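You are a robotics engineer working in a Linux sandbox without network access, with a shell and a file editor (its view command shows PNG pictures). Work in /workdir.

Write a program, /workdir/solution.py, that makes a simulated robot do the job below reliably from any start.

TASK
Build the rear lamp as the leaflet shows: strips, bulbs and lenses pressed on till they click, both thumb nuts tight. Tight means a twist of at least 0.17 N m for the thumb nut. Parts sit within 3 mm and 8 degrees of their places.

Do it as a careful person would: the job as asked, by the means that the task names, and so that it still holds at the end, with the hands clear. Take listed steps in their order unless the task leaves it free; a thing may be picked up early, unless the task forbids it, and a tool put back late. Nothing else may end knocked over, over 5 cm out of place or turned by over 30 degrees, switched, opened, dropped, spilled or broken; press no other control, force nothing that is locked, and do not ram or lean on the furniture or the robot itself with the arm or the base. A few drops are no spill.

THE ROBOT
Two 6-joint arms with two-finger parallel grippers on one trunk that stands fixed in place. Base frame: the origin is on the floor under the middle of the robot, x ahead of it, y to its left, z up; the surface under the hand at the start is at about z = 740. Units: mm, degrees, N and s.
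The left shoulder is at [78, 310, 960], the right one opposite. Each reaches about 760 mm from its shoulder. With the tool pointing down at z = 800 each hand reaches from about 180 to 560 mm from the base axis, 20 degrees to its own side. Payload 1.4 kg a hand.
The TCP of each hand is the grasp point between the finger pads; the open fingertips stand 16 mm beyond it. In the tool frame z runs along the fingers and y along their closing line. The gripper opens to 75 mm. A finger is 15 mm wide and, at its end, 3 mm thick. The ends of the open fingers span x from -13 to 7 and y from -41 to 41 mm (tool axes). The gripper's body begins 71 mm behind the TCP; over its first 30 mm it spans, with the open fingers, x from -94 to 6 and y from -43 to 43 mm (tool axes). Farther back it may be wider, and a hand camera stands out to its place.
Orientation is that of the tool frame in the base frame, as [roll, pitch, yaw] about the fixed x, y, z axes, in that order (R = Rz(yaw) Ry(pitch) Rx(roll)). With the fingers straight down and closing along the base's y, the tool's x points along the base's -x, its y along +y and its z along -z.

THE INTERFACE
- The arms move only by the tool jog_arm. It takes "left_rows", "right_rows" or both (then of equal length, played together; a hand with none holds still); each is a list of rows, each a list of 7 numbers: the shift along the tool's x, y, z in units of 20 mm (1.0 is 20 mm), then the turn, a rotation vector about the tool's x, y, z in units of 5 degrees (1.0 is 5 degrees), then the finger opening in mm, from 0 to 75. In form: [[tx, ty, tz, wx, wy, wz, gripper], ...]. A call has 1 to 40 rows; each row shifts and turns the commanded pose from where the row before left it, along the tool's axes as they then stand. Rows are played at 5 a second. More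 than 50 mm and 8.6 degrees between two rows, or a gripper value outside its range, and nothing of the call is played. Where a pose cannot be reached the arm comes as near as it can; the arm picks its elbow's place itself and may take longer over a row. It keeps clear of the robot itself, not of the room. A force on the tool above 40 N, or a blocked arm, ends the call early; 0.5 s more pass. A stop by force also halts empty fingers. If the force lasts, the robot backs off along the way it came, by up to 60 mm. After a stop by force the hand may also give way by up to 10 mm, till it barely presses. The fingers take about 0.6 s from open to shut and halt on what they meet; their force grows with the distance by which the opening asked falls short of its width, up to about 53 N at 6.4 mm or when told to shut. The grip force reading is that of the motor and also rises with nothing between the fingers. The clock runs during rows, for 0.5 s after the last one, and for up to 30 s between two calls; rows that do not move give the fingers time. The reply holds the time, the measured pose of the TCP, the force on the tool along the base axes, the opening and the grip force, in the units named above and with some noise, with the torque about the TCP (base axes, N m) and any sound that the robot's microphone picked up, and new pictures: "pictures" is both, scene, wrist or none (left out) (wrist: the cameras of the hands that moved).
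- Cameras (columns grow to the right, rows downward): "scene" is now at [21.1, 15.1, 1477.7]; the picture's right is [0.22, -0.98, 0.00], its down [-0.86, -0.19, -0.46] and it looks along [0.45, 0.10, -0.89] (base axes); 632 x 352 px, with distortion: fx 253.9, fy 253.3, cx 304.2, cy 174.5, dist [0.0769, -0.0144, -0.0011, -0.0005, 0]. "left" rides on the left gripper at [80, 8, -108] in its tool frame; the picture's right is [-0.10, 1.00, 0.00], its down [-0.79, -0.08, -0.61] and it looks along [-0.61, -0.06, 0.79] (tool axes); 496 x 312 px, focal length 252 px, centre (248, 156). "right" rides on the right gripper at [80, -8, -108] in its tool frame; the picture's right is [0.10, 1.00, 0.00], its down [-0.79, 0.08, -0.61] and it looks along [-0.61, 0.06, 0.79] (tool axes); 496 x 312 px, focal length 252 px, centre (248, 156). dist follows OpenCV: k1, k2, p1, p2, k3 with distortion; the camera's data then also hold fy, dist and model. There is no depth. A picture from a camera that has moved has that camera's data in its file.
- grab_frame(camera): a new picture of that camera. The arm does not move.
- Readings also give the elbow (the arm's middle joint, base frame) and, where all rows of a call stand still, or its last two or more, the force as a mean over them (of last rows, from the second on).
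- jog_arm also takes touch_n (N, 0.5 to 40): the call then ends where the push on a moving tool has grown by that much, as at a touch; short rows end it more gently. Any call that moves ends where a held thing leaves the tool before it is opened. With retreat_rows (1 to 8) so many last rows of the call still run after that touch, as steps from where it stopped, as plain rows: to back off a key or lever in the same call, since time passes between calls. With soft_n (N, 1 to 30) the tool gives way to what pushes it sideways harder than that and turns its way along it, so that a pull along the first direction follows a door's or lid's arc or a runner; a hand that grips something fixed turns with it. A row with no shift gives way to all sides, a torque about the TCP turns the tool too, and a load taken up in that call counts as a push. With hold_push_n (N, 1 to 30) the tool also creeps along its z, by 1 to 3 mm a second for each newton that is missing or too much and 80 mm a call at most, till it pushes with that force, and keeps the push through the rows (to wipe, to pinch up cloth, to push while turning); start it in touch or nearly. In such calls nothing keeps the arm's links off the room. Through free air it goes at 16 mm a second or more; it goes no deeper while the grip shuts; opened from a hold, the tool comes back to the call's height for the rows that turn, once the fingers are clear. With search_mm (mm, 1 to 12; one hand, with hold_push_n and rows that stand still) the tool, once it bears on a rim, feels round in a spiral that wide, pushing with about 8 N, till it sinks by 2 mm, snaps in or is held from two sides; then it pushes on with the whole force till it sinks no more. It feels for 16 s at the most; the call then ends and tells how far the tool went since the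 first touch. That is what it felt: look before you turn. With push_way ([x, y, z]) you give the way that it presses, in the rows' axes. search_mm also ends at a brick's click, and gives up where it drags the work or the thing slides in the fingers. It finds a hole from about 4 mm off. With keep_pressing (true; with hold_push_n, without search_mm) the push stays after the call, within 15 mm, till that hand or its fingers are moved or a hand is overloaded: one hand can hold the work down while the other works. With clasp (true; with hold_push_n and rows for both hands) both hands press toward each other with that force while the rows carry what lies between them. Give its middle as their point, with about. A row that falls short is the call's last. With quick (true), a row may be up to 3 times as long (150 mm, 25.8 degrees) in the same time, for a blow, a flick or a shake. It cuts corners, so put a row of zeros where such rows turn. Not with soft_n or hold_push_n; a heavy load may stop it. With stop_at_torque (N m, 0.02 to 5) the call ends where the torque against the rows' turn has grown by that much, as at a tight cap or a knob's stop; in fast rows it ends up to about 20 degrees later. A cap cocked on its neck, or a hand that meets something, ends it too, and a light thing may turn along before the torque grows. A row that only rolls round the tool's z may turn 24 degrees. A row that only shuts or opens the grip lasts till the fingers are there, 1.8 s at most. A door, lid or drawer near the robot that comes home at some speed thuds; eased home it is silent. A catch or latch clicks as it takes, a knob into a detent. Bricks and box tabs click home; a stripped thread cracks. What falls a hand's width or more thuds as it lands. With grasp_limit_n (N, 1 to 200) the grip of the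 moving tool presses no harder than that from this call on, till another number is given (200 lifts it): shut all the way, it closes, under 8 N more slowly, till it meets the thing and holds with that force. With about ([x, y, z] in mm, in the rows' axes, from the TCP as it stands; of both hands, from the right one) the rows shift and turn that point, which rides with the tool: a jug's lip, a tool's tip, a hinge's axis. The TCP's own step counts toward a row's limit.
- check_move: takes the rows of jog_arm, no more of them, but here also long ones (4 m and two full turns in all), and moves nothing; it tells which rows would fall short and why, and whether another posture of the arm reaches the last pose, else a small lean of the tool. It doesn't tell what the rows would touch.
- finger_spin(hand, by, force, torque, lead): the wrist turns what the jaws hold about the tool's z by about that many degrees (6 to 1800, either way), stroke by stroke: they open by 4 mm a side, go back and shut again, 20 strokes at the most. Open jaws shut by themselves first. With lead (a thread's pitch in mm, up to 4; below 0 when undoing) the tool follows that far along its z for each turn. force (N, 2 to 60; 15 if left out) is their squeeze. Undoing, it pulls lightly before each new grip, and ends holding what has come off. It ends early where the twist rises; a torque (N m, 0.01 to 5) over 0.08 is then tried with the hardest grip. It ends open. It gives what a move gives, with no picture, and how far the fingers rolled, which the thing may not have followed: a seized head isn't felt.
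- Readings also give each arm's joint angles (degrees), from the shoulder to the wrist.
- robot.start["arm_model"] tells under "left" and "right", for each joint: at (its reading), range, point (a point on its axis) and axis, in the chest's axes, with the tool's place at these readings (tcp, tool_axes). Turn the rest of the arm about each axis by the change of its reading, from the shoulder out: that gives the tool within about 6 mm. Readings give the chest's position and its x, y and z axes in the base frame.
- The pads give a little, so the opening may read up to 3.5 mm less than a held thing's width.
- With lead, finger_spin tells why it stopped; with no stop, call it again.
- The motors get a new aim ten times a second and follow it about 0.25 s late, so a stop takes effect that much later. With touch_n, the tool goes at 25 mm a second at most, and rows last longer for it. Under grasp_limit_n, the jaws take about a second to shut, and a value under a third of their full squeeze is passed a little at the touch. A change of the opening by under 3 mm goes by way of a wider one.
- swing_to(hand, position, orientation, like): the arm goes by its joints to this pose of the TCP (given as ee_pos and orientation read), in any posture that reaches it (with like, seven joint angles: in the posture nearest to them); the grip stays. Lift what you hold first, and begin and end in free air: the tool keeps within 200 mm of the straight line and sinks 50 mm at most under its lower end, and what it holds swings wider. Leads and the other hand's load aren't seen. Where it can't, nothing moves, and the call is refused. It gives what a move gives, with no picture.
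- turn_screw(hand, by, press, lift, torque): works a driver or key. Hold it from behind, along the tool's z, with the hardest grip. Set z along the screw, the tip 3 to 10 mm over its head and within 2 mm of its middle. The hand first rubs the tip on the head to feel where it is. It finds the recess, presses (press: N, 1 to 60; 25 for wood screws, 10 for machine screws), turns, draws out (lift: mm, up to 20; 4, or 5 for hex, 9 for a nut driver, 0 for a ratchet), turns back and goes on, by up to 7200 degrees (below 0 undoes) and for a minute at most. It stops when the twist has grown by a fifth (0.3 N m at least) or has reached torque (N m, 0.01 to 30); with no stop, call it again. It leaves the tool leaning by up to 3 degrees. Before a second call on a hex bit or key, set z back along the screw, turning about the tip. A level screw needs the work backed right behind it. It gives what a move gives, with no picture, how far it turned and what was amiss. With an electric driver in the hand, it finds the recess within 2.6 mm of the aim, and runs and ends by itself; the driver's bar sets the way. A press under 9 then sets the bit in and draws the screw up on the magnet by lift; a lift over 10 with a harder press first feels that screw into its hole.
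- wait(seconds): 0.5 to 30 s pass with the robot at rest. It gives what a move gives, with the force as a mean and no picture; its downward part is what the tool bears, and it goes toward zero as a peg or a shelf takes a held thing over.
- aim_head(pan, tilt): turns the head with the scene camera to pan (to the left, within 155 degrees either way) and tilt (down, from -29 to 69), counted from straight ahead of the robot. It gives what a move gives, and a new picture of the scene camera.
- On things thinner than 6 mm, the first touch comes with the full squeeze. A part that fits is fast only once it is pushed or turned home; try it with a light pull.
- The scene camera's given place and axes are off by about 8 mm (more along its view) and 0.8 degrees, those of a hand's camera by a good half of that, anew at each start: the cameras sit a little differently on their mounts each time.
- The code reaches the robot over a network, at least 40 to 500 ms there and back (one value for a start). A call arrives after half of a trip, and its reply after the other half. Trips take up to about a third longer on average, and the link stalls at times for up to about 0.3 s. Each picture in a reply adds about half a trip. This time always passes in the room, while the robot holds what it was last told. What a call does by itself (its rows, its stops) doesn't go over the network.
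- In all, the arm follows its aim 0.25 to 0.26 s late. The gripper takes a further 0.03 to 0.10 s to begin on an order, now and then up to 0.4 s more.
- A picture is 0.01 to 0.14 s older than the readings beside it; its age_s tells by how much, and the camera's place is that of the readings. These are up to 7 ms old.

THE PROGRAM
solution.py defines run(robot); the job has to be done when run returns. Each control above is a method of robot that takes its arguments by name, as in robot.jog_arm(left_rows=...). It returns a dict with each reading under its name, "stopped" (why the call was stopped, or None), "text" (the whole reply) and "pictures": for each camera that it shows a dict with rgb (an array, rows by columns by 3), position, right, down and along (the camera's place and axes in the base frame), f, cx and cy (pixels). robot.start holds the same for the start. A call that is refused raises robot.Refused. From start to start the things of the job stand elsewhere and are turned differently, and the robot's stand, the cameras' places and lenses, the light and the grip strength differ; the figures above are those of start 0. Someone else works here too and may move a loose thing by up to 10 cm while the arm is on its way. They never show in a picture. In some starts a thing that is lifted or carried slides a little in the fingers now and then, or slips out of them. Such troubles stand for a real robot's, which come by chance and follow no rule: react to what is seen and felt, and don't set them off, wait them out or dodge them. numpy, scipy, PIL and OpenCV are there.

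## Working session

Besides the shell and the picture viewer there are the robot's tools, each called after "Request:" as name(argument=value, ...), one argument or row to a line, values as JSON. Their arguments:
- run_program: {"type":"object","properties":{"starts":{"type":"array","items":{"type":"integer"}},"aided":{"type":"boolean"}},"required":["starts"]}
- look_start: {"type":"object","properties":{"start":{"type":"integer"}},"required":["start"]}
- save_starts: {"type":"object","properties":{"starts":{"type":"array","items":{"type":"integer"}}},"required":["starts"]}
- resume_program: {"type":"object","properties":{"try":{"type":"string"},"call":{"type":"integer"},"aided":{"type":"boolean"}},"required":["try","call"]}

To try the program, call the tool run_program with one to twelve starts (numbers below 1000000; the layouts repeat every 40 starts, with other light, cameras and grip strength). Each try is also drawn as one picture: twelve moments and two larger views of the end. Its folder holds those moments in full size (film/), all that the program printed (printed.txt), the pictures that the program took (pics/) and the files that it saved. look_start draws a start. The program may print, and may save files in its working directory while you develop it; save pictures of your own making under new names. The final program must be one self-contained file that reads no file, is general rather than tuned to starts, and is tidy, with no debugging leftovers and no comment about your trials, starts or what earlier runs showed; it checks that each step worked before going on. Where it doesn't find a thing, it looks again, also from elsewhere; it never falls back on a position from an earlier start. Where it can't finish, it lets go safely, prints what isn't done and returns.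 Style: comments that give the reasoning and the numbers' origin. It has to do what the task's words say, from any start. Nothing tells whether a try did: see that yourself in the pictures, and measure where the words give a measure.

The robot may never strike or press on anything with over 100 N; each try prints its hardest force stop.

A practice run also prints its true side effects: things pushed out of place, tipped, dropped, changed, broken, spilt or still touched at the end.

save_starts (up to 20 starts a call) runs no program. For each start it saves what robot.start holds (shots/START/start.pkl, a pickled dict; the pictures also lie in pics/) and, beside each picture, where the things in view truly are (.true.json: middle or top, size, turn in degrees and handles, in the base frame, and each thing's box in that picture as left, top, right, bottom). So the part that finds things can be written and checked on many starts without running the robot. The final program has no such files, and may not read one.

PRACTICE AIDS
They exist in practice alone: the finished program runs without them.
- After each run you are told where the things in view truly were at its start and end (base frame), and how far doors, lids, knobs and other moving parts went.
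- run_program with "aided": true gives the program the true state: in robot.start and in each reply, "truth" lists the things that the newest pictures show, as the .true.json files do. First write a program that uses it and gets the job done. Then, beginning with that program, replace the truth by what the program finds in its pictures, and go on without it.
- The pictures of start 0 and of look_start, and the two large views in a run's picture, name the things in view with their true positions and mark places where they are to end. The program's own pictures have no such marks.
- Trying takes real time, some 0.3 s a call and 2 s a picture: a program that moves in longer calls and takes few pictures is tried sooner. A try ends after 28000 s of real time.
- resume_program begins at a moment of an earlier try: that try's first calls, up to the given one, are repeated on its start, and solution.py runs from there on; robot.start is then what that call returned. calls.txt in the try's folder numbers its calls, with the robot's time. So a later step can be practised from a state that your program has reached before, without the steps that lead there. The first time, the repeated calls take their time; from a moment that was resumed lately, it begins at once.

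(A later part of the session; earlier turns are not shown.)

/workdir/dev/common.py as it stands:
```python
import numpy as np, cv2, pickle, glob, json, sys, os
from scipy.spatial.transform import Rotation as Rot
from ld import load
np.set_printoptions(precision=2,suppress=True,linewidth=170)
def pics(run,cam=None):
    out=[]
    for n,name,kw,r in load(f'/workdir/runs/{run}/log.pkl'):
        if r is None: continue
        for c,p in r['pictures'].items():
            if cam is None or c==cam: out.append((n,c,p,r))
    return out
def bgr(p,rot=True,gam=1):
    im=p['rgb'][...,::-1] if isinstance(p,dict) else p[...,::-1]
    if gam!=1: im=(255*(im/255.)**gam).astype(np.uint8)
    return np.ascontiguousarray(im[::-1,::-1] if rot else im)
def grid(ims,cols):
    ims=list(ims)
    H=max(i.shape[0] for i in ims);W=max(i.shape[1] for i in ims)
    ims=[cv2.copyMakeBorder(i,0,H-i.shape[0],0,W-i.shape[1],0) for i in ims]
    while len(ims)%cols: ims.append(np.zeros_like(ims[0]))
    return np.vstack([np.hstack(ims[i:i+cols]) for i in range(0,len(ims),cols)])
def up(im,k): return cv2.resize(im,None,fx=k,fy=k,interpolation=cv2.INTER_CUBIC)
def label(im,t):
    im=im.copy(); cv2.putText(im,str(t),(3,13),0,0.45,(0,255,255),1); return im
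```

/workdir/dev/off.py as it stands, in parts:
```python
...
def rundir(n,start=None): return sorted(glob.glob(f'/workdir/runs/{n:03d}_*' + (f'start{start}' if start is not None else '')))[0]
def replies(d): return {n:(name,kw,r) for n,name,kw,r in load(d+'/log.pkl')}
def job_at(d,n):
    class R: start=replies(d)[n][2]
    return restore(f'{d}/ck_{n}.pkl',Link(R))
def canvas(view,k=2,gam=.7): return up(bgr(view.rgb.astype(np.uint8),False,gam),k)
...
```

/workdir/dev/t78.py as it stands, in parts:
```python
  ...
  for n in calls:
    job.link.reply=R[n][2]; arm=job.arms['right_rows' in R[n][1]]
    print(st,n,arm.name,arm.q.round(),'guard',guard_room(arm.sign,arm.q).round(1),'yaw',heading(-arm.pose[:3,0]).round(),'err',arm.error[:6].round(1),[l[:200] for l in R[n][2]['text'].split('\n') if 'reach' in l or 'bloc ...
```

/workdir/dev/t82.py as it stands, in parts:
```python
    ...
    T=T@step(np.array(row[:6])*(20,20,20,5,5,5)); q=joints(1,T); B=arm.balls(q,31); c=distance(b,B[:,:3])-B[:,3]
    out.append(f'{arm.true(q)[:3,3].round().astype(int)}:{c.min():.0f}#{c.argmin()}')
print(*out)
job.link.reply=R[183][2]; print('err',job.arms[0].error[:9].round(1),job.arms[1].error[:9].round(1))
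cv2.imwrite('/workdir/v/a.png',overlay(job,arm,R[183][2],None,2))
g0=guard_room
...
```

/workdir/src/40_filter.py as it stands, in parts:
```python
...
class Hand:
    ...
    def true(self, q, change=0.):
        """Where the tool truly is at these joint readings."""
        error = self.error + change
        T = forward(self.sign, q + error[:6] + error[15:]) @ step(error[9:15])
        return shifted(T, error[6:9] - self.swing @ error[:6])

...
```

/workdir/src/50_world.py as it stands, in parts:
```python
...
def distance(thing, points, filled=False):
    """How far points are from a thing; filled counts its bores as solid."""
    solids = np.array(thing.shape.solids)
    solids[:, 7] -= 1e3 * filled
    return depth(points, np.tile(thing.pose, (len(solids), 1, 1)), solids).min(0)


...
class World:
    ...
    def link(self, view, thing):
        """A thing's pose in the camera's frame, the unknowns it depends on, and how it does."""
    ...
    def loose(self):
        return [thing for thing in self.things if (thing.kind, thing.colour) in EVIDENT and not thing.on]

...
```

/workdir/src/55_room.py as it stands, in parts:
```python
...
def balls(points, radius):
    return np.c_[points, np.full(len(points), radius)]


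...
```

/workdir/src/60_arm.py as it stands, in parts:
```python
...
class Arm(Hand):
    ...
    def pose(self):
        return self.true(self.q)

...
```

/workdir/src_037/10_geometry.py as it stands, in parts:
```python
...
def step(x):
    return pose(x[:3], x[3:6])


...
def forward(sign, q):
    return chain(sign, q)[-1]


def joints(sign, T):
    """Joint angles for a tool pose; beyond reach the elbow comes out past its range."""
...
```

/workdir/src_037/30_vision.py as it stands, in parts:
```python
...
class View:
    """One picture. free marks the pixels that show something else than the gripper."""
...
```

```bash
cd /workdir; cat src/30_vision* src/40_filter*; cat dev/fake.py
```

```text
# ---------------------------------------------------------------- pictures

TONE = np.array([.07, -.19])    # the table's colour in an average camera, see find_tints


def ramp(x, low, high):
    return np.clip((x - low) / (high - low), 0, 1)


def blur(image, sigma):
    return cv2.GaussianBlur(image, (0, 0), sigma)


class View:
    """One picture. free marks the pixels that show something else than the gripper."""

    def __init__(self, picture):
        self.rgb = picture["rgb"].astype(np.float32)
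        self.focal = np.array([picture["f"], picture.get("fy", picture["f"])])
        self.centre = np.array([picture["cx"], picture["cy"]]) - .5
        self.distortion = picture.get("dist")
        axes = np.linalg.svd(np.c_[picture["right"], picture["down"], picture["along"]])
        self.given = pose(picture["position"], axes[0] @ axes[2])
        self.free = np.ones(self.rgb.shape[:2], np.uint8)
        smooth = blur(self.rgb, .8)
        self.slope = [cv2.Scharr(smooth, cv2.CV_32F, *d) / 32 for d in ((1, 0), (0, 1))]
        self.tints = {}

    def pixels(self, points):
        u = points[..., :2] / np.maximum(points[..., 2:], 1.)
        if self.distortion is not None:
            k1, k2, p1, p2, k3 = self.distortion
            x, y = u[..., 0], u[..., 1]
            r = np.minimum(x * x + y * y, 3)
            u = np.stack([x * k + 2 * p1 * x * y + p2 * (r + 2 * x * x),
                          y * k + p1 * (r + 2 * y * y) + 2 * p2 * x * y], -1)
        return u * self.focal + self.centre

    @staticmethod
    def sample(image, pixels):
        """The image's values at an array of pixels; zero outside of it."""
        flat = np.clip(pixels.reshape(-1, 2), -9, 9999).astype(np.float32)
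        padded = np.resize(flat, (len(flat) // 1024 + 1, 1024, 2))
        values = cv2.remap(image, padded, None, cv2.INTER_LINEAR)
        return values.reshape(-1, *image.shape[2:])[:len(flat)].reshape(pixels.shape[:-1] + image.shape[2:])

    def paint(self, mask, lumps, value, grow):
        """Draws convex point sets, given in the camera's frame."""
        for lump in lumps:
            front, back = lump[lump[:, 2] > 10, None], lump[lump[:, 2] <= 10]
            if len(front):      # what lies behind the camera is cut off
                cuts = front + (back - front) * (front[..., 2:] - 10) / (front - back)[..., 2:]
                lump = np.vstack([front[:, 0], cuts.reshape(-1, 3)])
                hull = cv2.convexHull(np.round(self.pixels(lump)).astype(np.int32))
                cv2.fillConvexPoly(mask, hull, value)
                cv2.polylines(mask, [hull], True, value, 2 * grow + 1)

    def find_tints(self, bare, tone):
        """Rates each pixel for each colour class, against the bare table around it.

        bare marks where the table may show; tone is the table's (red, blue) over green, as
        logarithms. Ratios of colours don't change in shadows, and the local table colour
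        takes out the camera's colour cast. Returns the tone as found in this picture.
        """
        log = np.log(blur(self.rgb, .8) + 6)
        look = np.dstack([log[..., 0] - log[..., 1], log[..., 2] - log[..., 1], log.mean(2)])
        for reach in (.16, .1, .06, .04):
            table = bare & (norm(look[..., :2] - tone, axis=2) < reach) & (look[..., 2] > 3.9 + 3 * (reach - .04))
            if table.sum() > 1500:
                tone = np.median(look[table][:, :2], 0)
        level = np.median(look[table][:, 2]) if table.sum() > 1500 else 4.8
        sums = np.dstack([look * table[..., None], table]).astype(np.float32)
        sums = cv2.resize(blur(cv2.resize(sums, None, fx=.25, fy=.25, interpolation=cv2.INTER_AREA), 4),
                          table.shape[::-1]) + 1e-3 * np.array([*tone, level, 1], np.float32)
        red, blue, light = np.moveaxis(look - sums[..., :3] / sums[..., 3:], 2, 0)
        coloured = ramp(red, .2, .45)
        yellow = ramp(-blue / np.maximum(red, .1), .35, .65)
        grey = ramp(blue - .3 * red, .025, .085) * (1 - coloured)
        dark = ramp(-light, .45, .8)
        odd = np.maximum(ramp(np.hypot(red, blue), .03, .09), ramp(abs(light), .12, .35))
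        self.tints = {"red": coloured * (1 - yellow), "orange": coloured * yellow,
                      "dark": grey * dark, "white": grey * (1 - dark), "grey": grey, "table": 1 - odd,
                      "bright": grey * ramp(light, .02, .16)}
        return tone

    def outline(self, shape, M, free):
        """A shape's edges in view at pose M in the camera's frame: edges, pixels, outward normals."""
        edges = shape.visible(inv(M)[:3, 3])
        points = put(M, edges[:, :3])
        at = self.pixels(points)
        first, second = edges[:, 3:6], edges[:, 6:9]
        tangent = np.cross(first, second)
        facing = ((inv(M)[:3, 3] - edges[:, :3]) * second).sum(1)[:, None] > 0
        outward = np.where(facing, np.cross(second, tangent), np.cross(tangent, first))
        run, out = (self.pixels(points + .1 * d @ M[:3, :3].T) - at for d in (tangent, outward))
        normals = run[:, ::-1] * (1, -1) / (norm(run, axis=1)[:, None] + 1e-12)
        normals *= np.sign((normals * out).sum(1))[:, None]
        seen = (self.sample(free, at) > 0) & (points[:, 2] > 30)
        return edges[seen], at[seen], normals[seen]

    def contrast(self, pixels, normals, change):
        """The strength of an edge of the expected way and colour at these pixels (edge, trial, 2)."""
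        gx, gy = (self.sample(s, pixels) for s in self.slope)
        nx, ny = normals[:, 0, None, None], normals[:, 1, None, None]
        across, askew = gx * nx + gy * ny, gx * ny - gy * nx
        known = change.any(1)[:, None]
        strength = np.where(known, -(across * change[:, None]).sum(2), norm(across, axis=2))
        return strength - .5 * np.where(known, abs((askew * change[:, None]).sum(2)), norm(askew, axis=2))

    def nearest_edges(self, at, normals, change, reach, least):
        """Looks along each normal for an edge of the picture: its distance, and whether there is one."""
        steps = np.arange(-reach, reach + .01, .5)
        strength = self.contrast(at[:, None] + steps[:, None] * normals[:, None], normals, change)
        before, middle, after = strength[:, :-2], strength[:, 1:-1], strength[:, 2:]
        peak = (middle > before) & (middle >= after) & (middle > least * 1.73)
        best = (peak * np.sqrt(abs(middle)) * np.exp(-.5 * (steps[1:-1] / reach) ** 2)).argmax(1)
        pick = np.arange(len(at)), best
        fine = .25 * (before - after)[pick] / np.minimum((before - 2 * middle + after)[pick], -1e-6)
        return steps[1:-1][best] + fine, peak[pick]

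    def sweep(self, shape, M, prior, free):
        """Slides a shape's outline over all places that the prior allows.

        Returns the step to the best one, and by how many pixels the outline may still be off.
        """
        edges, at, normals = (a[::len(a) // 120 + 1] for a in self.outline(shape, M, free))
        if len(edges) < 8:
            return np.zeros(6), 0
        J = slopes(lambda d: self.pixels(put(M @ step(d), edges[:, :3])), 6)
        G = J.mean(0)
        C = G @ prior @ G.T + .3 * np.eye(2)
        gain = prior @ G.T @ np.linalg.inv(C)
        variances, axes = np.linalg.eigh(C)
        trials = grid(*(np.linspace(-4, 4, 1 + 2 * int(min(4 * v ** .5, 22))) for v in variances), [0])[:, :2]
        trials = trials[norm(trials, axis=1) <= 4]
        steps = (trials * variances ** .5) @ axes.T @ gain.T
        strength = self.contrast(at[:, None] + np.einsum("npk,tk->ntp", J, steps), normals, edges[:, 9:12])
        score = np.average(np.sqrt(np.clip(strength, 0, 16)), 0, edges[:, 13]) - .012 * (trials ** 2).sum(1)
        rest = np.einsum("npk,kl,npl->n", J, prior - gain @ G @ prior, J)
        return steps[score.argmax()], np.sqrt(rest.mean() + max(variances[1] / 200, .3))

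    def fit(self, shape, M, prior, free, reaches=(3, 2, 2), worth=20, least=1.2, start=np.zeros(6)):
        """Moves a shape from pose M till its outline lies on the picture's edges.

        prior is the covariance of that step. Neighbouring edge points err alike, so all
        together count for no more than worth points of 0.3 px each, and a seventh unknown
        lets the whole outline swell or shrink, as blur and sharpening make it do.
        Returns the step, its covariance, the share of the outline found, and its length.
        """
        x = np.r_[start, 0.]
        stiffness = np.diag(np.full(7, 1 / .25 ** 2))
        stiffness[:6, :6] = np.linalg.inv(prior)
        for reach in reaches:
            now = M @ step(x)
            edges, at, normals = self.outline(shape, now, free)
            if len(edges) < 8:
                return np.zeros(6), prior, 0., 0
            distance, found = self.nearest_edges(at, normals, edges[:, 9:12], reach, least)
            J = slopes(lambda d: (self.pixels(put(now @ step(d), edges[:, :3])) * normals).sum(1), 6)
            J = np.c_[J, np.ones(len(J))]
            wanted = distance + J[:, :6] @ x[:6]
            trust = edges[:, 13] * min(1, worth / len(J)) / .3 ** 2
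            for _ in range(4):
                miss = wanted - J @ x
                weight = found * trust / (1 + (3.5 * miss / reach) ** 2) ** 2
                H = stiffness + J.T @ (J * weight[:, None])
                x = np.linalg.solve(H, J.T @ (weight * wanted))
        share = np.average(found & (abs(wanted - J @ x) < .8), weights=np.sqrt(trust))
        return x[:6], np.linalg.inv(H)[:6, :6], share, len(J)

    def match(self, shape, camera, places, yaws, free):
        """How well the colours fit a shape standing at each of many places (1 at best).

        Without yaws the shape is round, and its x axis is turned towards the camera.
        """
        if yaws is None:
            yaws = heading((camera[:3, 3] - places).T)
        c, s = np.cos(np.radians(yaws))[:, None], np.sin(np.radians(yaws))[:, None]
        score, shown = 0., 1.
        for points, weights in shape.probes:
            x, y, z = points.T
            world = np.stack([c * x - s * y, s * x + c * y, z + 0 * c], -1) + places[:, None]
            at = self.pixels(put(inv(camera), world))
            seen = self.sample(free, at) > 0
            value = self.sample(sum(w * self.tints[t] for t, w in weights.items()), at)
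            score = score + (value * seen).sum(1) / np.maximum(seen.sum(1), .4 * len(points))
            shown = np.minimum(shown, seen.mean(1))
        return score * (shown > .15)


# ---------------------------------------------------------------- what is where
# The arms' readings are off by degrees, and the cameras sit askew. One Kalman filter holds
# these errors together with the poses of all things, so that every look at a thing also
# calibrates the arm that looks.

class Filter:
    def __init__(self):
        self.P = np.zeros((0, 0))
        self.owners = []

    def add(self, owner, sigmas):
        """Takes up unknowns; the owner's nudge() gets their corrections."""
        owner.slots = len(self.P) + np.arange(len(sigmas))
        self.owners.append(owner)
        self.P = np.pad(self.P, (0, len(sigmas)))
        self.fade(owner.slots, sigmas)

    def fade(self, slots, sigmas, keep=0.):
        """Forgets what is known about some unknowns, but for the share to keep."""
        keep = np.broadcast_to(keep, len(slots))
        self.P[slots] *= keep[:, None]
        self.P[:, slots] *= keep
        self.P[slots, slots] += np.square(sigmas) * (1 - keep ** 2)

    def loosen(self, slots, covariance):
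        self.P[np.ix_(slots, slots)] += covariance

    def turn(self, slots, T):
        """Follows a turn of the frame that the six unknowns of a pose are counted in."""
        R = np.kron(np.eye(2), T[:3, :3])
        self.P[slots] = R.T @ self.P[slots]
        self.P[:, slots] = self.P[:, slots] @ R

    def spread(self, slots, A):
        return A @ self.P[np.ix_(slots, slots)] @ A.T

    def update(self, slots, A, prior, x, posterior):
        """A fit has narrowed the quantity A @ unknowns from (0, prior) to (x, posterior)."""
        gain = self.P[:, slots] @ A.T @ np.linalg.inv(prior)
        self.P -= gain @ (prior - posterior) @ gain.T
        self.P = (self.P + self.P.T) / 2
        change = gain @ x
        for owner in self.owners:
            owner.nudge(change[owner.slots])


class Thing:
    """T is its pose in the frame of what it is on: a hand, the housing, or (None) the room."""

    def __init__(self, kind, colour, T):
        self.kind, self.colour, self.T = kind, colour, T
        self.shape = SHAPES[kind, colour]
        self.on = None
        self.round = kind in ROUND      # a bulb counts as round till its blade has been seen
        self.belief = 0.                # grows with each picture that shows it
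        self.failures = []              # the arms and grips with which it went wrong
        self.misses = []                # in this grip: where the tool was when it didn't go in

    @property
    def pose(self):
        return self.on.pose @ self.T if self.on else self.T

    def nudge(self, change):
        self.T = self.T @ step(change)

    def __str__(self):
        return f"{self.colour} {self.kind}" if self.colour else self.kind


class Head:
    """The scene camera. The task gives its error as about 8 mm and 0.8 degrees."""
    SIGMAS = [6, 6, 10, .6, .6, .6]
    RANGE = 1300

    def __init__(self):
        self.name = "scene"
        self.error = np.zeros(6)
        self.tone = TONE

    def nudge(self, change):
        self.error += change

    def camera(self, view, change=0.):
        return view.given @ step(self.error + change)


class Hand:
    """An arm's errors and its camera."""
    # Offsets of the joints, of the arm's foot and of the tool, and the play of the joints.
    PLAY = [.05, .08, .08, .2, .25, .3]
    SIGMAS = [1.5, 1.5, 1.5, 4, 2.5, 3.5] + [4, 4, 4] + [.8, .8, .8, .3, .3, .3] + PLAY
    ASTRAY = [.3 * sigma for sigma in SIGMAS[:15]] + [6 * sigma for sigma in PLAY]
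    RANGE = 450     # at this distance a bulb is 10 pixels wide

    def __init__(self, name):
        self.name = name
        self.sign = 1 if name == "left" else -1
        self.error = np.zeros(len(self.SIGMAS))
        self.tone = TONE
        # The camera's place and axes as the task gives them.
        self.mount = pose((80, 8 * self.sign, -108),
                          rot((0, 0, 5.7 * self.sign)) @ rot((0, -37.6, 0)) @ rot((0, 0, 90)))
        # The joints are off by degrees, yet in the middle of its work the hand is off by
        # a few mm only: there the foot's offset makes up for them.
        middle = np.array([400, 250 * self.sign, 800])
        q = joints(self.sign, tool_pose(middle))
        self.swing = slopes(lambda d: forward(self.sign, q + d)[:3, 3], 6)

    def nudge(self, change):
        self.error += change

    def true(self, q, change=0.):
        """Where the tool truly is at these joint readings."""
        error = self.error + change
        T = forward(self.sign, q + error[:6] + error[15:]) @ step(error[9:15])
        return shifted(T, error[6:9] - self.swing @ error[:6])

    def aim(self, T):
        """The joint readings at which the tool truly is at T."""
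        error = self.error
        T = shifted(T, self.swing @ error[:6] - error[6:9]) @ inv(step(error[9:15]))
        return joints(self.sign, T) - error[:6] - error[15:]

    def slack(self, T):
        """Degrees left to the nearest joint limit at T; both the true joints and their readings must get there."""
        return min(joint_room(self.aim(T)), joint_room(joints(self.sign, T)))

    def camera(self, view, change=0.):
        return self.true(view.joints, change) @ self.mount

    def find_mount(self, views):
        """Finds the camera's place on the gripper from the fingers' outline at several openings."""
        M = inv(self.mount)
        shapes = [finger_shape(view.opening, self.mount[:3, 3]) for view in views]
        whole = np.pad(np.ones(np.subtract(views[0].free.shape, 4), np.uint8), 2)
        for reaches in ((30, 20, 12, 8), (8, 5, 3), (3, 2, 2)):
            spread, shares = np.diag(np.square([4.5, 4.5, 4.5, .4, .4, .4])), []
            M[:3, :3] = self.mount[:3, :3].T if reaches[0] > 3 else M[:3, :3]
            for view, shape in zip(views, shapes):
                x, after, share, _ = view.fit(shape, M, spread, whole, reaches, 30, 6)
                M, spread = M @ step(x), after if reaches[0] < 30 else spread
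                shares.append(share)
        return inv(M), min(shares)

# a smoke test: arms that follow exactly, blind, with crude contacts
from mock import *
import off
from scipy.spatial.transform import Rotation
class Fake:
    class Refused(Exception): pass
    def __init__(s,job): s.job=job; s.r=job.link.reply; s.n=0; s.turn=0; s.T={a.name:forward(a.sign,a.q) for a in job.arms}; s.snapped=set(); s.popped=0
    def wait(s,seconds): s.r['text']=''; return s.r
    def jog_arm(s,**kw):
        s.n+=1; r=s.r; r['stopped']=None; r['text']=''
        for a in s.job.arms:
            r.setdefault(a.name+'_force',[0,0,0]); r.setdefault(a.name+'_wrist_torque',[0,0,0])
            for row in kw.get(a.name+'_rows',[]):
                x=np.array(row[:6])*(20,20,20,5,5,5); assert norm(x[:3])<=50 and norm(x[3:])<=8.6,x
                s.T[a.name]=s.T[a.name]@step(x)
            if a.name+'_rows' not in kw: continue
            T=a.true(joints(a.sign,s.T[a.name])); F=0
            near=[t for t in s.job.world.things if t.kind in KINDS and distance(t,put(T,(0,0,12))[None],True)[0]<4.5]
            o=max(row[6],max(KINDS[t.kind].width for t in near) if near and not a.held and r[a.name+'_opening']>10 else KINDS[a.held.kind].width if a.held else 0)
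            if a.held:
                P=T@a.held.T; seat=s.job.world.housing.T@s.job.steps[0][2]; on=apart(P,seat)<6
                pen=(seat[2,3] if on else TABLE)-P[2,3]
                if pen>0:
                    F=2*pen; T[2,3]+=pen
                    if on and KINDS[a.held.kind].clicks and a.held not in s.snapped: s.snapped.add(a.held); r['text']='snap'
            elif s.popped and o==0 and any(distance(t,put(T,(0,0,17))[None])[0]<0 for t in s.job.world.mounted('lens')): s.popped-=1; r['text']='snap'
            if 'stop_at_torque' in kw:
                s.turn+=1
                if s.turn%4==0:
                    r['stopped']='torque'; s.T[a.name]=forward(a.sign,a.q); T=a.pose
                    if s.turn==8: s.popped=4; r['text']='pop pop pop pop'
            r[a.name+'_wrist_torque']=[0,0,.4 if len(kw[a.name+'_rows'])==3 else 0]
            T=forward(a.sign,a.aim(T)); r[a.name+"_force"]=[0,0,F]; r[a.name+'_ee_pos']=T[:3,3]; r[a.name+'_orientation']=Rotation.from_matrix(T[:3,:3]).as_euler('xyz',degrees=True); r[a.name+'_opening']=o
        return r
off.checkpoint=off.compare=lambda *a:None
Handling.look=lambda *a,**k:True; Handling.watch=lambda *a:True; World.locate=lambda *a:True; Arm.view=lambda s:None
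def fb(self,arm):
    V=self.blade_views(arm); assert V; arm.travel(V[0]); arm.held.round=False; return True
Handling.find_blade=fb
pitch=float(sys.argv[1])
for k in map(int,sys.argv[2:]):
    job=mock(k); TRACE.clear(); t0=time.time()
    for a in job.arms: a.error[3]=pitch; setq(a,a.aim(a.home)); a.sent=a.q
    w=job.world
    for (kind,colour),(n,_,_) in EVIDENT.items():
        while kind!='rack' and w.count(kind,colour)<n:
            t=w.add(kind,colour,pose((300,300,TABLE))); t.belief=4; t.T=next(p for p in Planner(w,job.arms,t).spots(w.housing.T) if p)[0]
    job.link.robot=Fake(job)
    try: job.assemble(); job.withdraw()
    except Trouble as e: print('GAVE UP',e)
    print(k,job.undone(),job.link.robot.n,' '.join(f"{l.split()[-5-(l.count('[')>1)*0][:0]}"+' '.join(l.split('[')[0].split()[1:])[:-2]+';' for l in TRACE if l.startswith('plan') and 'direct' not in l),sum(l.startswith("tapped") for l in TRACE),f'{time.time()-t0:.0f}s',flush=True)
```

```bash
cd /workdir/dev; cat > t83.py <<'E'
from off import *
import off
d=rundir(43,233); R=replies(d); job=job_at(d,164); w=job.world; arm=job.arms[1]
b=[t for t in w.loose() if (t.kind,t.colour)==('bulb','orange')][0]; b.T=pose((242.3,2.1,740))
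job.link.reply=R[181][2]; T=forward(-1,arm.q); out=[]
for row in R[182][1]['right_rows']:
    T=T@step(np.array(row[:6])*(20,20,20,5,5,5)); q=joints(-1,T); B=arm.balls(q,25); c=distance(b,B[:,:3])-B[:,3]
    out.append(f'{arm.true(q)[:3,3].round().astype(int)}:{c.min():.0f}#{c.argmin()}')
print(*out)
print(R[182][2]['text'][-600:]); print(R[183][2]['text'][-300:])
E
OMP_NUM_THREADS=1 python t83.py; cd ..; for s in 213 223 233; do echo; grep -iE "moved|someone|tipped|knock" runs/043_start$s/*.txt | grep -v trace.txt | head -8 | cut -c1-250; done; ls runs/043_start233 | head -20
```

```text
[275 -41 844]:62#10 [305 -52 873]:101#10 [331 -67 905]:144#10 [352 -87 938]:188#10 [ 369 -110  972]:232#10 [ 380 -136 1006]:276#10 [ 385 -163 1040]:318#10 [ 384 -192 1074]:358#10 [ 377 -221 1106]:397#10 [ 364 -249 1137]:432#117 [ 344 -275 1166]:447#8 [ 320 -298 1192]:446#8
8
left_grip_force: 0.0
left_joint angles: [-83.6, -1.2, 0.0, 105.5, 77.0, 89.7, 5.9]
left_elbow: [61.9, 314.8, 1224.1]
right_ee_pos: [320.0, -294.5, 1185.6]
right_orientation: [176.0, 59.1, 177.0]
right_force: [-1.1, 1.5, -3.2]
right_wrist_torque: [0.01, -0.06, 0.0]
right_opening: 25.5
right_grip_force: 0.0
right_joint angles: [0.0, -31.5, 0.0, 95.6, 56.7, 88.6, 1.5]
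right_elbow: [-58.0, -300.1, 1185.0]
right joints allow a turn about the tool's z of: [120.0, -130.0]
chest position: [-0.2, -0.2, 960.0]
chest axes: [[1.0, 0.0, 0.0], [0.0, 1.0, 0.0], [0.0, 0.0, 1.0]]
head pan, tilt: [32.0, 62.0]
force: 0.0
right_joint angles: [0.0, -31.5, 0.0, 95.6, 56.7, 88.6, 1.6]
right_elbow: [-58.0, -300.1, 1185.0]
left joints allow a turn about the tool's z of: [50.0, -140.0]
chest position: [-0.2, -0.2, 960.0]
chest axes: [[1.0, 0.0, 0.0], [0.0, 1.0, 0.0], [0.0, 0.0, 1.0]]
head pan, tilt: [32.0, 62.0]



calls.txt
ck_111.pkl
ck_123.pkl
ck_131.pkl
ck_143.pkl
ck_151.pkl
ck_164.pkl
ck_34.pkl
ck_43.pkl
ck_52.pkl
ck_60.pkl
ck_69.pkl
ck_77.pkl
ck_88.pkl
film
film.png
log.pkl
pics
printed.txt
solution.py
```

```bash
cd /workdir/dev; cat > t84.py <<'E'
from off import *
d=rundir(43,233); R=replies(d); ims=[]
for n,name in ((173,'right'),(181,'right'),(183,'left'),(184,'left'),(185,'left')):
    if name in R[n][2]['pictures']:
        ims.append(label(canvas(View(R[n][2]['pictures'][name]),2,.8),str(n)))
cv2.imwrite('/workdir/v/a.png',montage(ims[:4],2))
E
python t84.py; cat ../runs/043_start233/printed.txt | tail -12
```

```text
the orange bulb isn't where it was; trying again
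the orange bulb isn't where it was; trying again
the orange bulb isn't where it was; trying again
the orange bulb isn't where it was; trying again
the orange bulb isn't where it was; trying again
Giving up: the orange bulb isn't where it was.
Not done: orange bulb, red bulb, white bulb, red bulb, orange lens, red lens, white lens, red lens, bezel, nut, nut, a nut isn't tight, a nut isn't tight.
```

View /workdir/v/a.png

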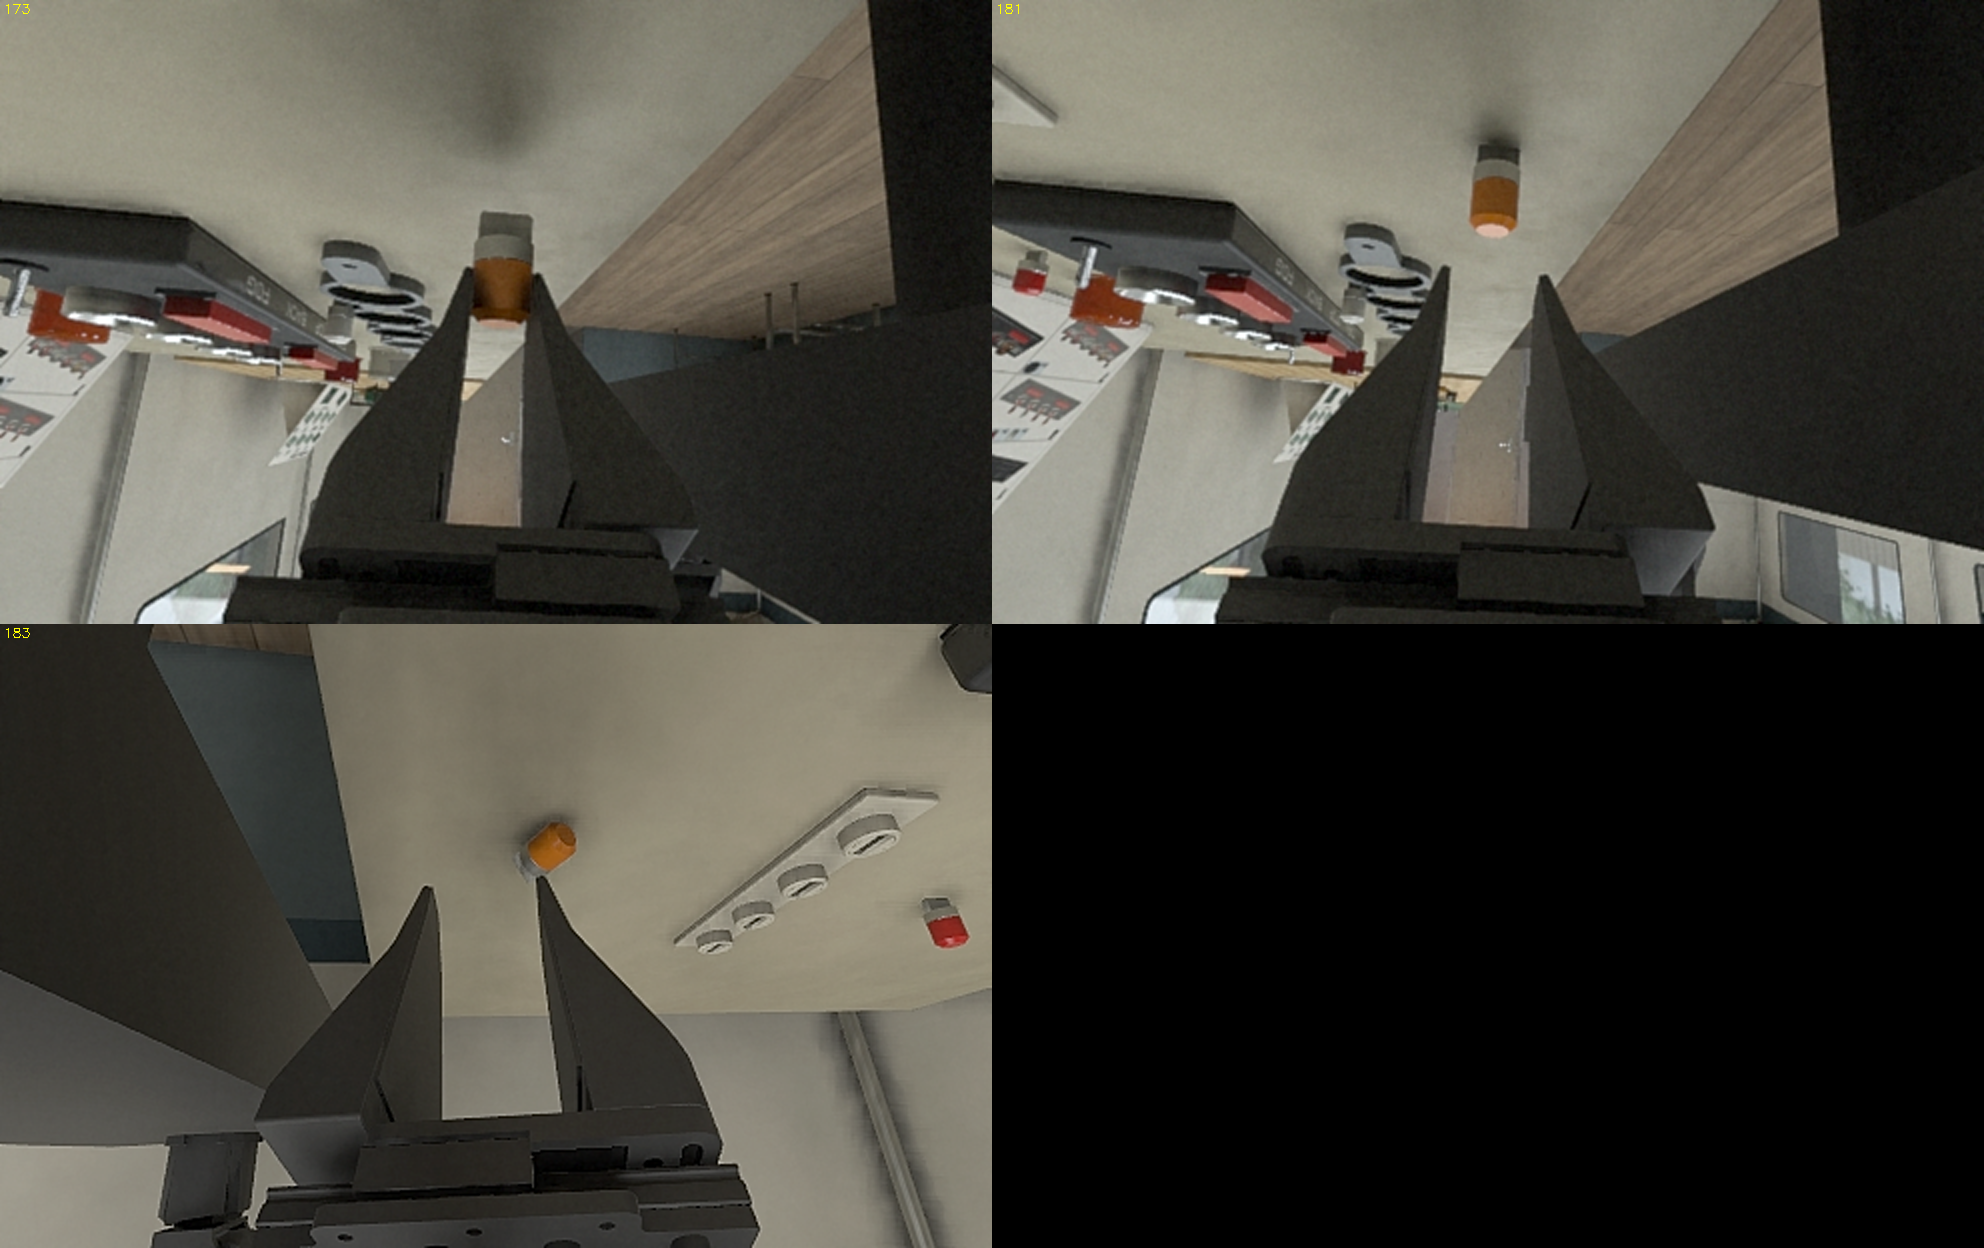

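```bash
cd /workdir; cat src/20_shapes*; cat dev/ed.py dev/mock.py; cat dev/devhead.py dev/devtail.py; cat dev/t48.py
```

```text
# ---------------------------------------------------------------- shapes
# All sizes were measured in pictures of the hand cameras. A part's origin is the middle
# of its underside.

# Which way the colour changes from outside an edge to inside it (red, green, blue).
ANY, REDDER = (0, 0, 0), (.77, -.45, -.45)
LIGHTER, DARKER = (.58, .58, .58), (-.58, -.58, -.58)


def circle(r, z, count=16, at=(0, 0), start=0., stop=360.):
    a = np.radians(start + (np.arange(count) + .5) * (stop - start) / count)
    return np.c_[at[0] + r * np.cos(a), at[1] + r * np.sin(a), np.full(count, float(z))]


def grid(xs, ys, zs):
    return np.array(np.meshgrid(xs, ys, zs), float).reshape(3, -1).T


def solid(bottom, top, half=(0, 0), radius=0., at=(0, 0), bore=-1e3):
    """An upright block with rounded corners: a box, a cylinder or, with a bore, a ring."""
    return [*at, (bottom + top) / 2, *half, (top - bottom) / 2, radius, bore]


class Shape:
    """What a camera sees of a thing.

    An edge is a row of: point, the normals of the two faces that meet there, the change
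    of colour across it, whether it also shows while both faces are in view (then the
    second one counts as inside), and how far it can be trusted.
    """

    def __init__(self):
        self.edges = np.zeros((0, 14))
        self.lumps = []     # convex point sets; they hide what lies behind them
        self.drums = []     # (radius, bottom, top) about the z axis: hide the thing's own edges
        self.mouths = []    # (radius, z) of a hollow's mouth: what lies inside shows only through it
        self.probes = []    # (points, {tint: weight}): colours expected in and around it
        self.solids = []    # what the arms must keep clear of, see solid()

    def add(self, points, first, second, change, crease=False, trust=1.):
        columns = [np.broadcast_to(c, (len(points), 3)) for c in (points, first, second, change)]
        flags = np.broadcast_to((crease, trust), (len(points), 2))
        self.edges = np.vstack([self.edges, np.c_[(*columns, flags)]])

    def turned(self, profile, change, at=(0, 0), count=32, creases=(), sides=()):
        """A body of revolution; the profile's (radius, z) run with the material on the left."""
        profile = np.array(profile, float)
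        d = np.diff(profile, axis=0)
        normals = np.c_[d[:, 1], -d[:, 0]] / norm(d, axis=1)[:, None]
        for i in range(1, len(profile) - 1):
            first, second = (circle(*n, count) for n in normals[i - 1:i + 1])
            self.add(circle(*profile[i], count, at), first, second, change, i in creases)
        for i in sides:     # a round wall shows its outline on one of many lines
            facets = circle(*normals[i], 72)
            lines = max(2, round(norm(d[i]) / 4))
            for share in (np.arange(lines) + .5) / lines:
                self.add(circle(*(profile[i] + share * d[i]), 72, at, 2.5, 362.5),
                         facets, np.roll(facets, -1, 0), change)

    def boxed(self, half, profile, change, at=(0, 0), spacing=4., trim=2.):
        """A rectangular body; the profile's (offset from the rectangle, z) run upwards."""
        profile = np.array(profile, float)
        d = np.diff(profile, axis=0)
        normals = np.c_[d[:, 1], -d[:, 0]] / norm(d, axis=1)[:, None]
        for side in range(4):
            out, run = along(90 * side), along(90 * side + 90)
            length = half[1 - side % 2] - trim
            row = np.linspace(-length, length, int(2 * length / spacing) + 2)[:, None] * run
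            for i in range(1, len(profile) - 1):
                middle = out * (half[side % 2] + profile[i, 0]) + (*at, profile[i, 1])
                first, second = (out * n[0] + UP * n[1] for n in normals[i - 1:i + 1])
                self.add(middle + row, first, second, change)

    def keep(self, test):
        self.edges = self.edges[test(*self.edges[:, :3].T)]

    def visible(self, eye):
        """The edges that make an outline as seen from this point."""
        edges = self.edges
        ray = eye - edges[:, :3]
        first, second = (ray * edges[:, 3:6]).sum(1), (ray * edges[:, 6:9]).sum(1)
        edges = edges[(first * second < 0) | ((edges[:, 12] > 0) & (first > 0) & (second > 0))]
        for radius, bottom, top in self.drums:
            point, ray = edges[:, :3], eye - edges[:, :3]
            enter, leave = (np.maximum(z - point[:, 2], 0) / ray[:, 2] for z in (bottom, top))
            nearest = -(point[:, :2] * ray[:, :2]).sum(1) / (ray[:, :2] ** 2).sum(1)
            passes = point[:, :2] + np.clip(nearest, enter, leave)[:, None] * ray[:, :2]
            edges = edges[(norm(passes, axis=1) > radius - .3) | (point[:, 2] > top - .1)]
        for radius, z in self.mouths:
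            point, ray = edges[:, :3], eye - edges[:, :3]
            passes = point[:, :2] + ray[:, :2] * (z - point[:, 2:]) / ray[:, 2:]
            edges = edges[(norm(passes, axis=1) < radius) | (norm(point[:, :2], axis=1) > radius)]
        return edges

def sub(f,a,b,n=1):
    f='/workdir/src/'+f if '/' not in f else f
    s=open(f).read(); assert s.count(a)>=1,(f,a); open(f,'w').write(s.replace(a,b,n))
def cut(f,a,b,new):
    """replace from the text a up to (not including) the text b"""
    f='/workdir/src/'+f if '/' not in f else f
    s=open(f).read(); i=s.index(a); j=s.index(b,i) if b else len(s); open(f,'w').write(s[:i]+new+s[j:])
# a world from the saved truth, and arms that are where they are told
from off import *
from reach import things
NAMES={'lamp housing':('housing',None),'reflector cup':('cup',None),'bezel':('bezel',None),'thumb nut':('nut',None),'reflex strip':('strip',None),'clear lens':('lens','white')}
def sort_of(n):
    if n in NAMES: return NAMES[n]
    c,k=n.split()[0],n.split()[-1]
    return (k,c) if k in('bulb','lens') else None
class FakeRobot:
    start={'text':'','pictures':{}}
def setq(arm,q,o=40):
    from scipy.spatial.transform import Rotation
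    T=forward(arm.sign,q); r=arm.link.reply
    r[arm.name+'_ee_pos']=T[:3,3]; r[arm.name+'_orientation']=Rotation.from_matrix(T[:3,:3]).as_euler('xyz',degrees=True); r[arm.name+'_opening']=o
def mock(k):
    R=FakeRobot(); R.start={'text':'','pictures':{}}
    for n,s in(('left',1),('right',-1)):
        R.start.update({n+'_ee_pos':[300,300*s,960],n+'_orientation':[180,0,180],n+'_opening':40})
    job=Job(R); w=job.world
    for a in job.arms: setq(a,a.aim(a.home)); a.sent=a.q
    T=things(k); H=[t for t in T if t['name']=='lamp housing'][0]
    w.housing=w.add('housing',None,pose((*H['centre'][:2],TABLE),(0,0,H['yaw'])))
    L=pickle.load(open('/workdir/dev/layouts.pkl','rb'))[k]
    w.table=w.add('table',None,L['table']); w.table.T[2,3]=TABLE; w.table.T[:3,:3]=rot((0,0,heading(L['table'][:3,0]))); w.leaflet=w.add('leaflet',None,L['leaflet'])
    for t in T:
        s=sort_of(t['name'])
        if s and s[0]!='housing':
            P=true_pose(t); P[2,3]=TABLE+(6 if P[2,3]>744 else 0)
            if all(apart(P,o.T)>5 or o.kind!=s[0] for o in w.things): w.add(*s,P).belief=4
    for a,b,P in L['more']:
        if w.count(a,b)<EVIDENT[a,b][0]: w.add(a,b,pose((*P[:2,3],TABLE),(0,0,heading(P[:3,0])))).belief=4
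    return job
TABLE_OFF=(0,94,0)
if __name__=='__main__':
    j=job_at(rundir(23),288); w=j.world
    print(gap(w.housing.T,w.table.T),gap(w.housing.T,w.leaflet.T))
    for k in range(40):
        w=mock(k).world; print(k,len(w.loose()),[(s,w.count(*s)) for s in EVIDENT if w.count(*s)!=EVIDENT[s][0] and s[0]!='rack'],gap(w.table.T,w.leaflet.T)[[0,1,5]].round(),end=' | ')
# ---- development only
import pickle, os, time, sys
np.set_printoptions(precision=2,suppress=True,linewidth=170,legacy='1.25')
TRACE=[]; T0=time.time()
def trace(kind,*a):
    if kind=='observe':
        view,thing,x,share,count,surprise=a
        view.fits=getattr(view,'fits',[])+[(str(thing),x,share,count,surprise)]
        TRACE.append(f"   obs {view.eye.name[0]} {thing} n{count} sh{share:.2f} d{surprise:.1f} {x.round(1)}")
    else: TRACE.append(' '.join([kind]+[str(np.round(v,2)) if isinstance(v,(np.ndarray,float)) else str(v) for v in a]))
    if LOG: LOG[0].write(f'{CALLS[0]:4d} '+TRACE[-1]+(f' [{time.time()-T0:.0f}s cpu {time.process_time():.0f} rss {__import__("resource").getrusage(0).ru_maxrss//1024}]' if kind=='CHECKPOINT' else '')+'\n'); LOG[0].flush()
LOG=[]; CALLS=[0]
# ---- development only: logging and checkpoints
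class Logged:
    def __init__(s,robot):
        s._r=robot; s.start=robot.start; s.Refused=robot.Refused
        s._f=open('log.pkl','wb'); s._put('start',{},robot.start); LOG.append(open('trace.txt','w'))
    def _put(s,name,kw,r):
        pickle.dump((CALLS[0],name,kw,r),s._f); s._f.flush()
    def __getattr__(s,name):
        fn=getattr(s._r,name)
        def call(**kw):
            r=fn(**kw); CALLS[0]+=1; s._put(name,kw,r)
            odd=[l for l in r['text'].split('\n') if not l.startswith(('left_','right_','chest','head','t:','stops so far','hardest press')) and 'allow a turn' not in l]
            side='right' if 'right_rows' in kw or kw.get('hand')=='right' else 'left'
            opts={k:(round(v,2) if isinstance(v,float) else v) for k,v in kw.items() if not k.endswith('rows') and k!='pictures'}
            trace(f"{name} {side[0]} {len(kw.get(side+'_rows',[]))} {opts or ''} t={r.get('t')} p={r.get(side+'_ee_pos')} F={r.get(side+'_mean force',r.get(side+'_force'))} Mz={(r.get(side+'_wrist_torque') or [0,0,0])[2]} o={r.get(side+'_opening')} g={r.get(side+'_grip_force')}",*odd)
            return r
        return call
class _P(pickle.Pickler):
    def persistent_id(s,o):
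        if isinstance(o,type) and globals().get(o.__name__) is o: return ('c',o.__name__)
        if isinstance(o,Shape):
            for k,v in SHAPES.items():
                if v is o: return ('s',k)
        if isinstance(o,Link): return ('l',)
        if isinstance(o,View): return ('v',)
class _U(pickle.Unpickler):
    def persistent_load(s,p): return globals()[p[1]] if p[0]=='c' else SHAPES[p[1]] if p[0]=='s' else s.link if p[0]=='l' else None
def checkpoint(job,name=''):
    with open(f'ck_{CALLS[0]}.pkl','wb') as f: _P(f).dump(job)
    trace('CHECKPOINT',name)
def restore(path,link):
    with open(path,'rb') as f:
        u=_U(f); u.link=link; CALLS[0]=int(path.split('_')[-1][:-4]); return u.load()
def true_pose(t):
    return pose((*t['centre'][:2],t['centre'][2]-t['size'][2]/2),(0,0,t['yaw']))
def compare(job,part,seat):
    """estimated against true pose of a held part, relative to its seat"""
    checkpoint(job,f'{part} over')
    tr=job.link.reply.get('truth') or []
    H=[t for t in tr if t['name']=='lamp housing']
    if H: job.trueH=pose((*H[0]['centre'][:2],TABLE),(0,0,H[0]['yaw']))
    if not hasattr(job,'trueH'): return
    H=job.trueH
    if abs(wrap(heading(H[:3,0])-heading(job.world.housing.T[:3,0])))>90: H=H@spin(180)
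    E=inv(job.world.housing.T)@part.pose
    C=[inv(H)@true_pose(t) for t in tr if t['name'].endswith(part.kind)]
    if not C: return
    T=min(C,key=lambda T:norm(T[:3,3]-E[:3,3])); mid=put(E,(0,0,KINDS[part.kind].top/2))-UP*KINDS[part.kind].top/2
    if norm(T[:3,3]-E[:3,3])<20: trace('COMPARE',str(part),mid-T[:3,3],0. if part.round else wrap(heading(E[:3,0])-heading(T[:3,0]),180))
from mock import *
pitch=float(sys.argv[1])
for k in map(int,sys.argv[2:]):
    job=mock(k); w=job.world; out=[]; t0=time.time()
    for a in job.arms: a.error[3]=pitch; setq(a,a.aim(a.home)); a.sent=a.q
    for kind,colour,seat in SEATS:
        c=[t for t in w.loose() if (t.kind,t.colour)==(kind,colour)]
        if not c: part=w.add(kind,colour,seat)
        else:
            goal=w.housing.T@seat; part=min(c,key=lambda t:apart(t.T,goal))
            r=int(min(norm((part.T[:3,3]-shoulder(a.sign))[:2]) for a in job.arms))
            p=Planner(w,job.arms,part)
            if r>560 and not p.holds(part.pose):
                d=p.drag()
                out.append(f'{{{kind} {r} t{180-lean(d[1]):.0f} nip{(d[1]@NIP)[:3,3].round()}}}' if d else f'<<{kind} {r}>>')
        part.on,part.T=w.housing,seat
    if out: print(k,' '.join(out),f'{time.time()-t0:.0f}s',flush=True)
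```

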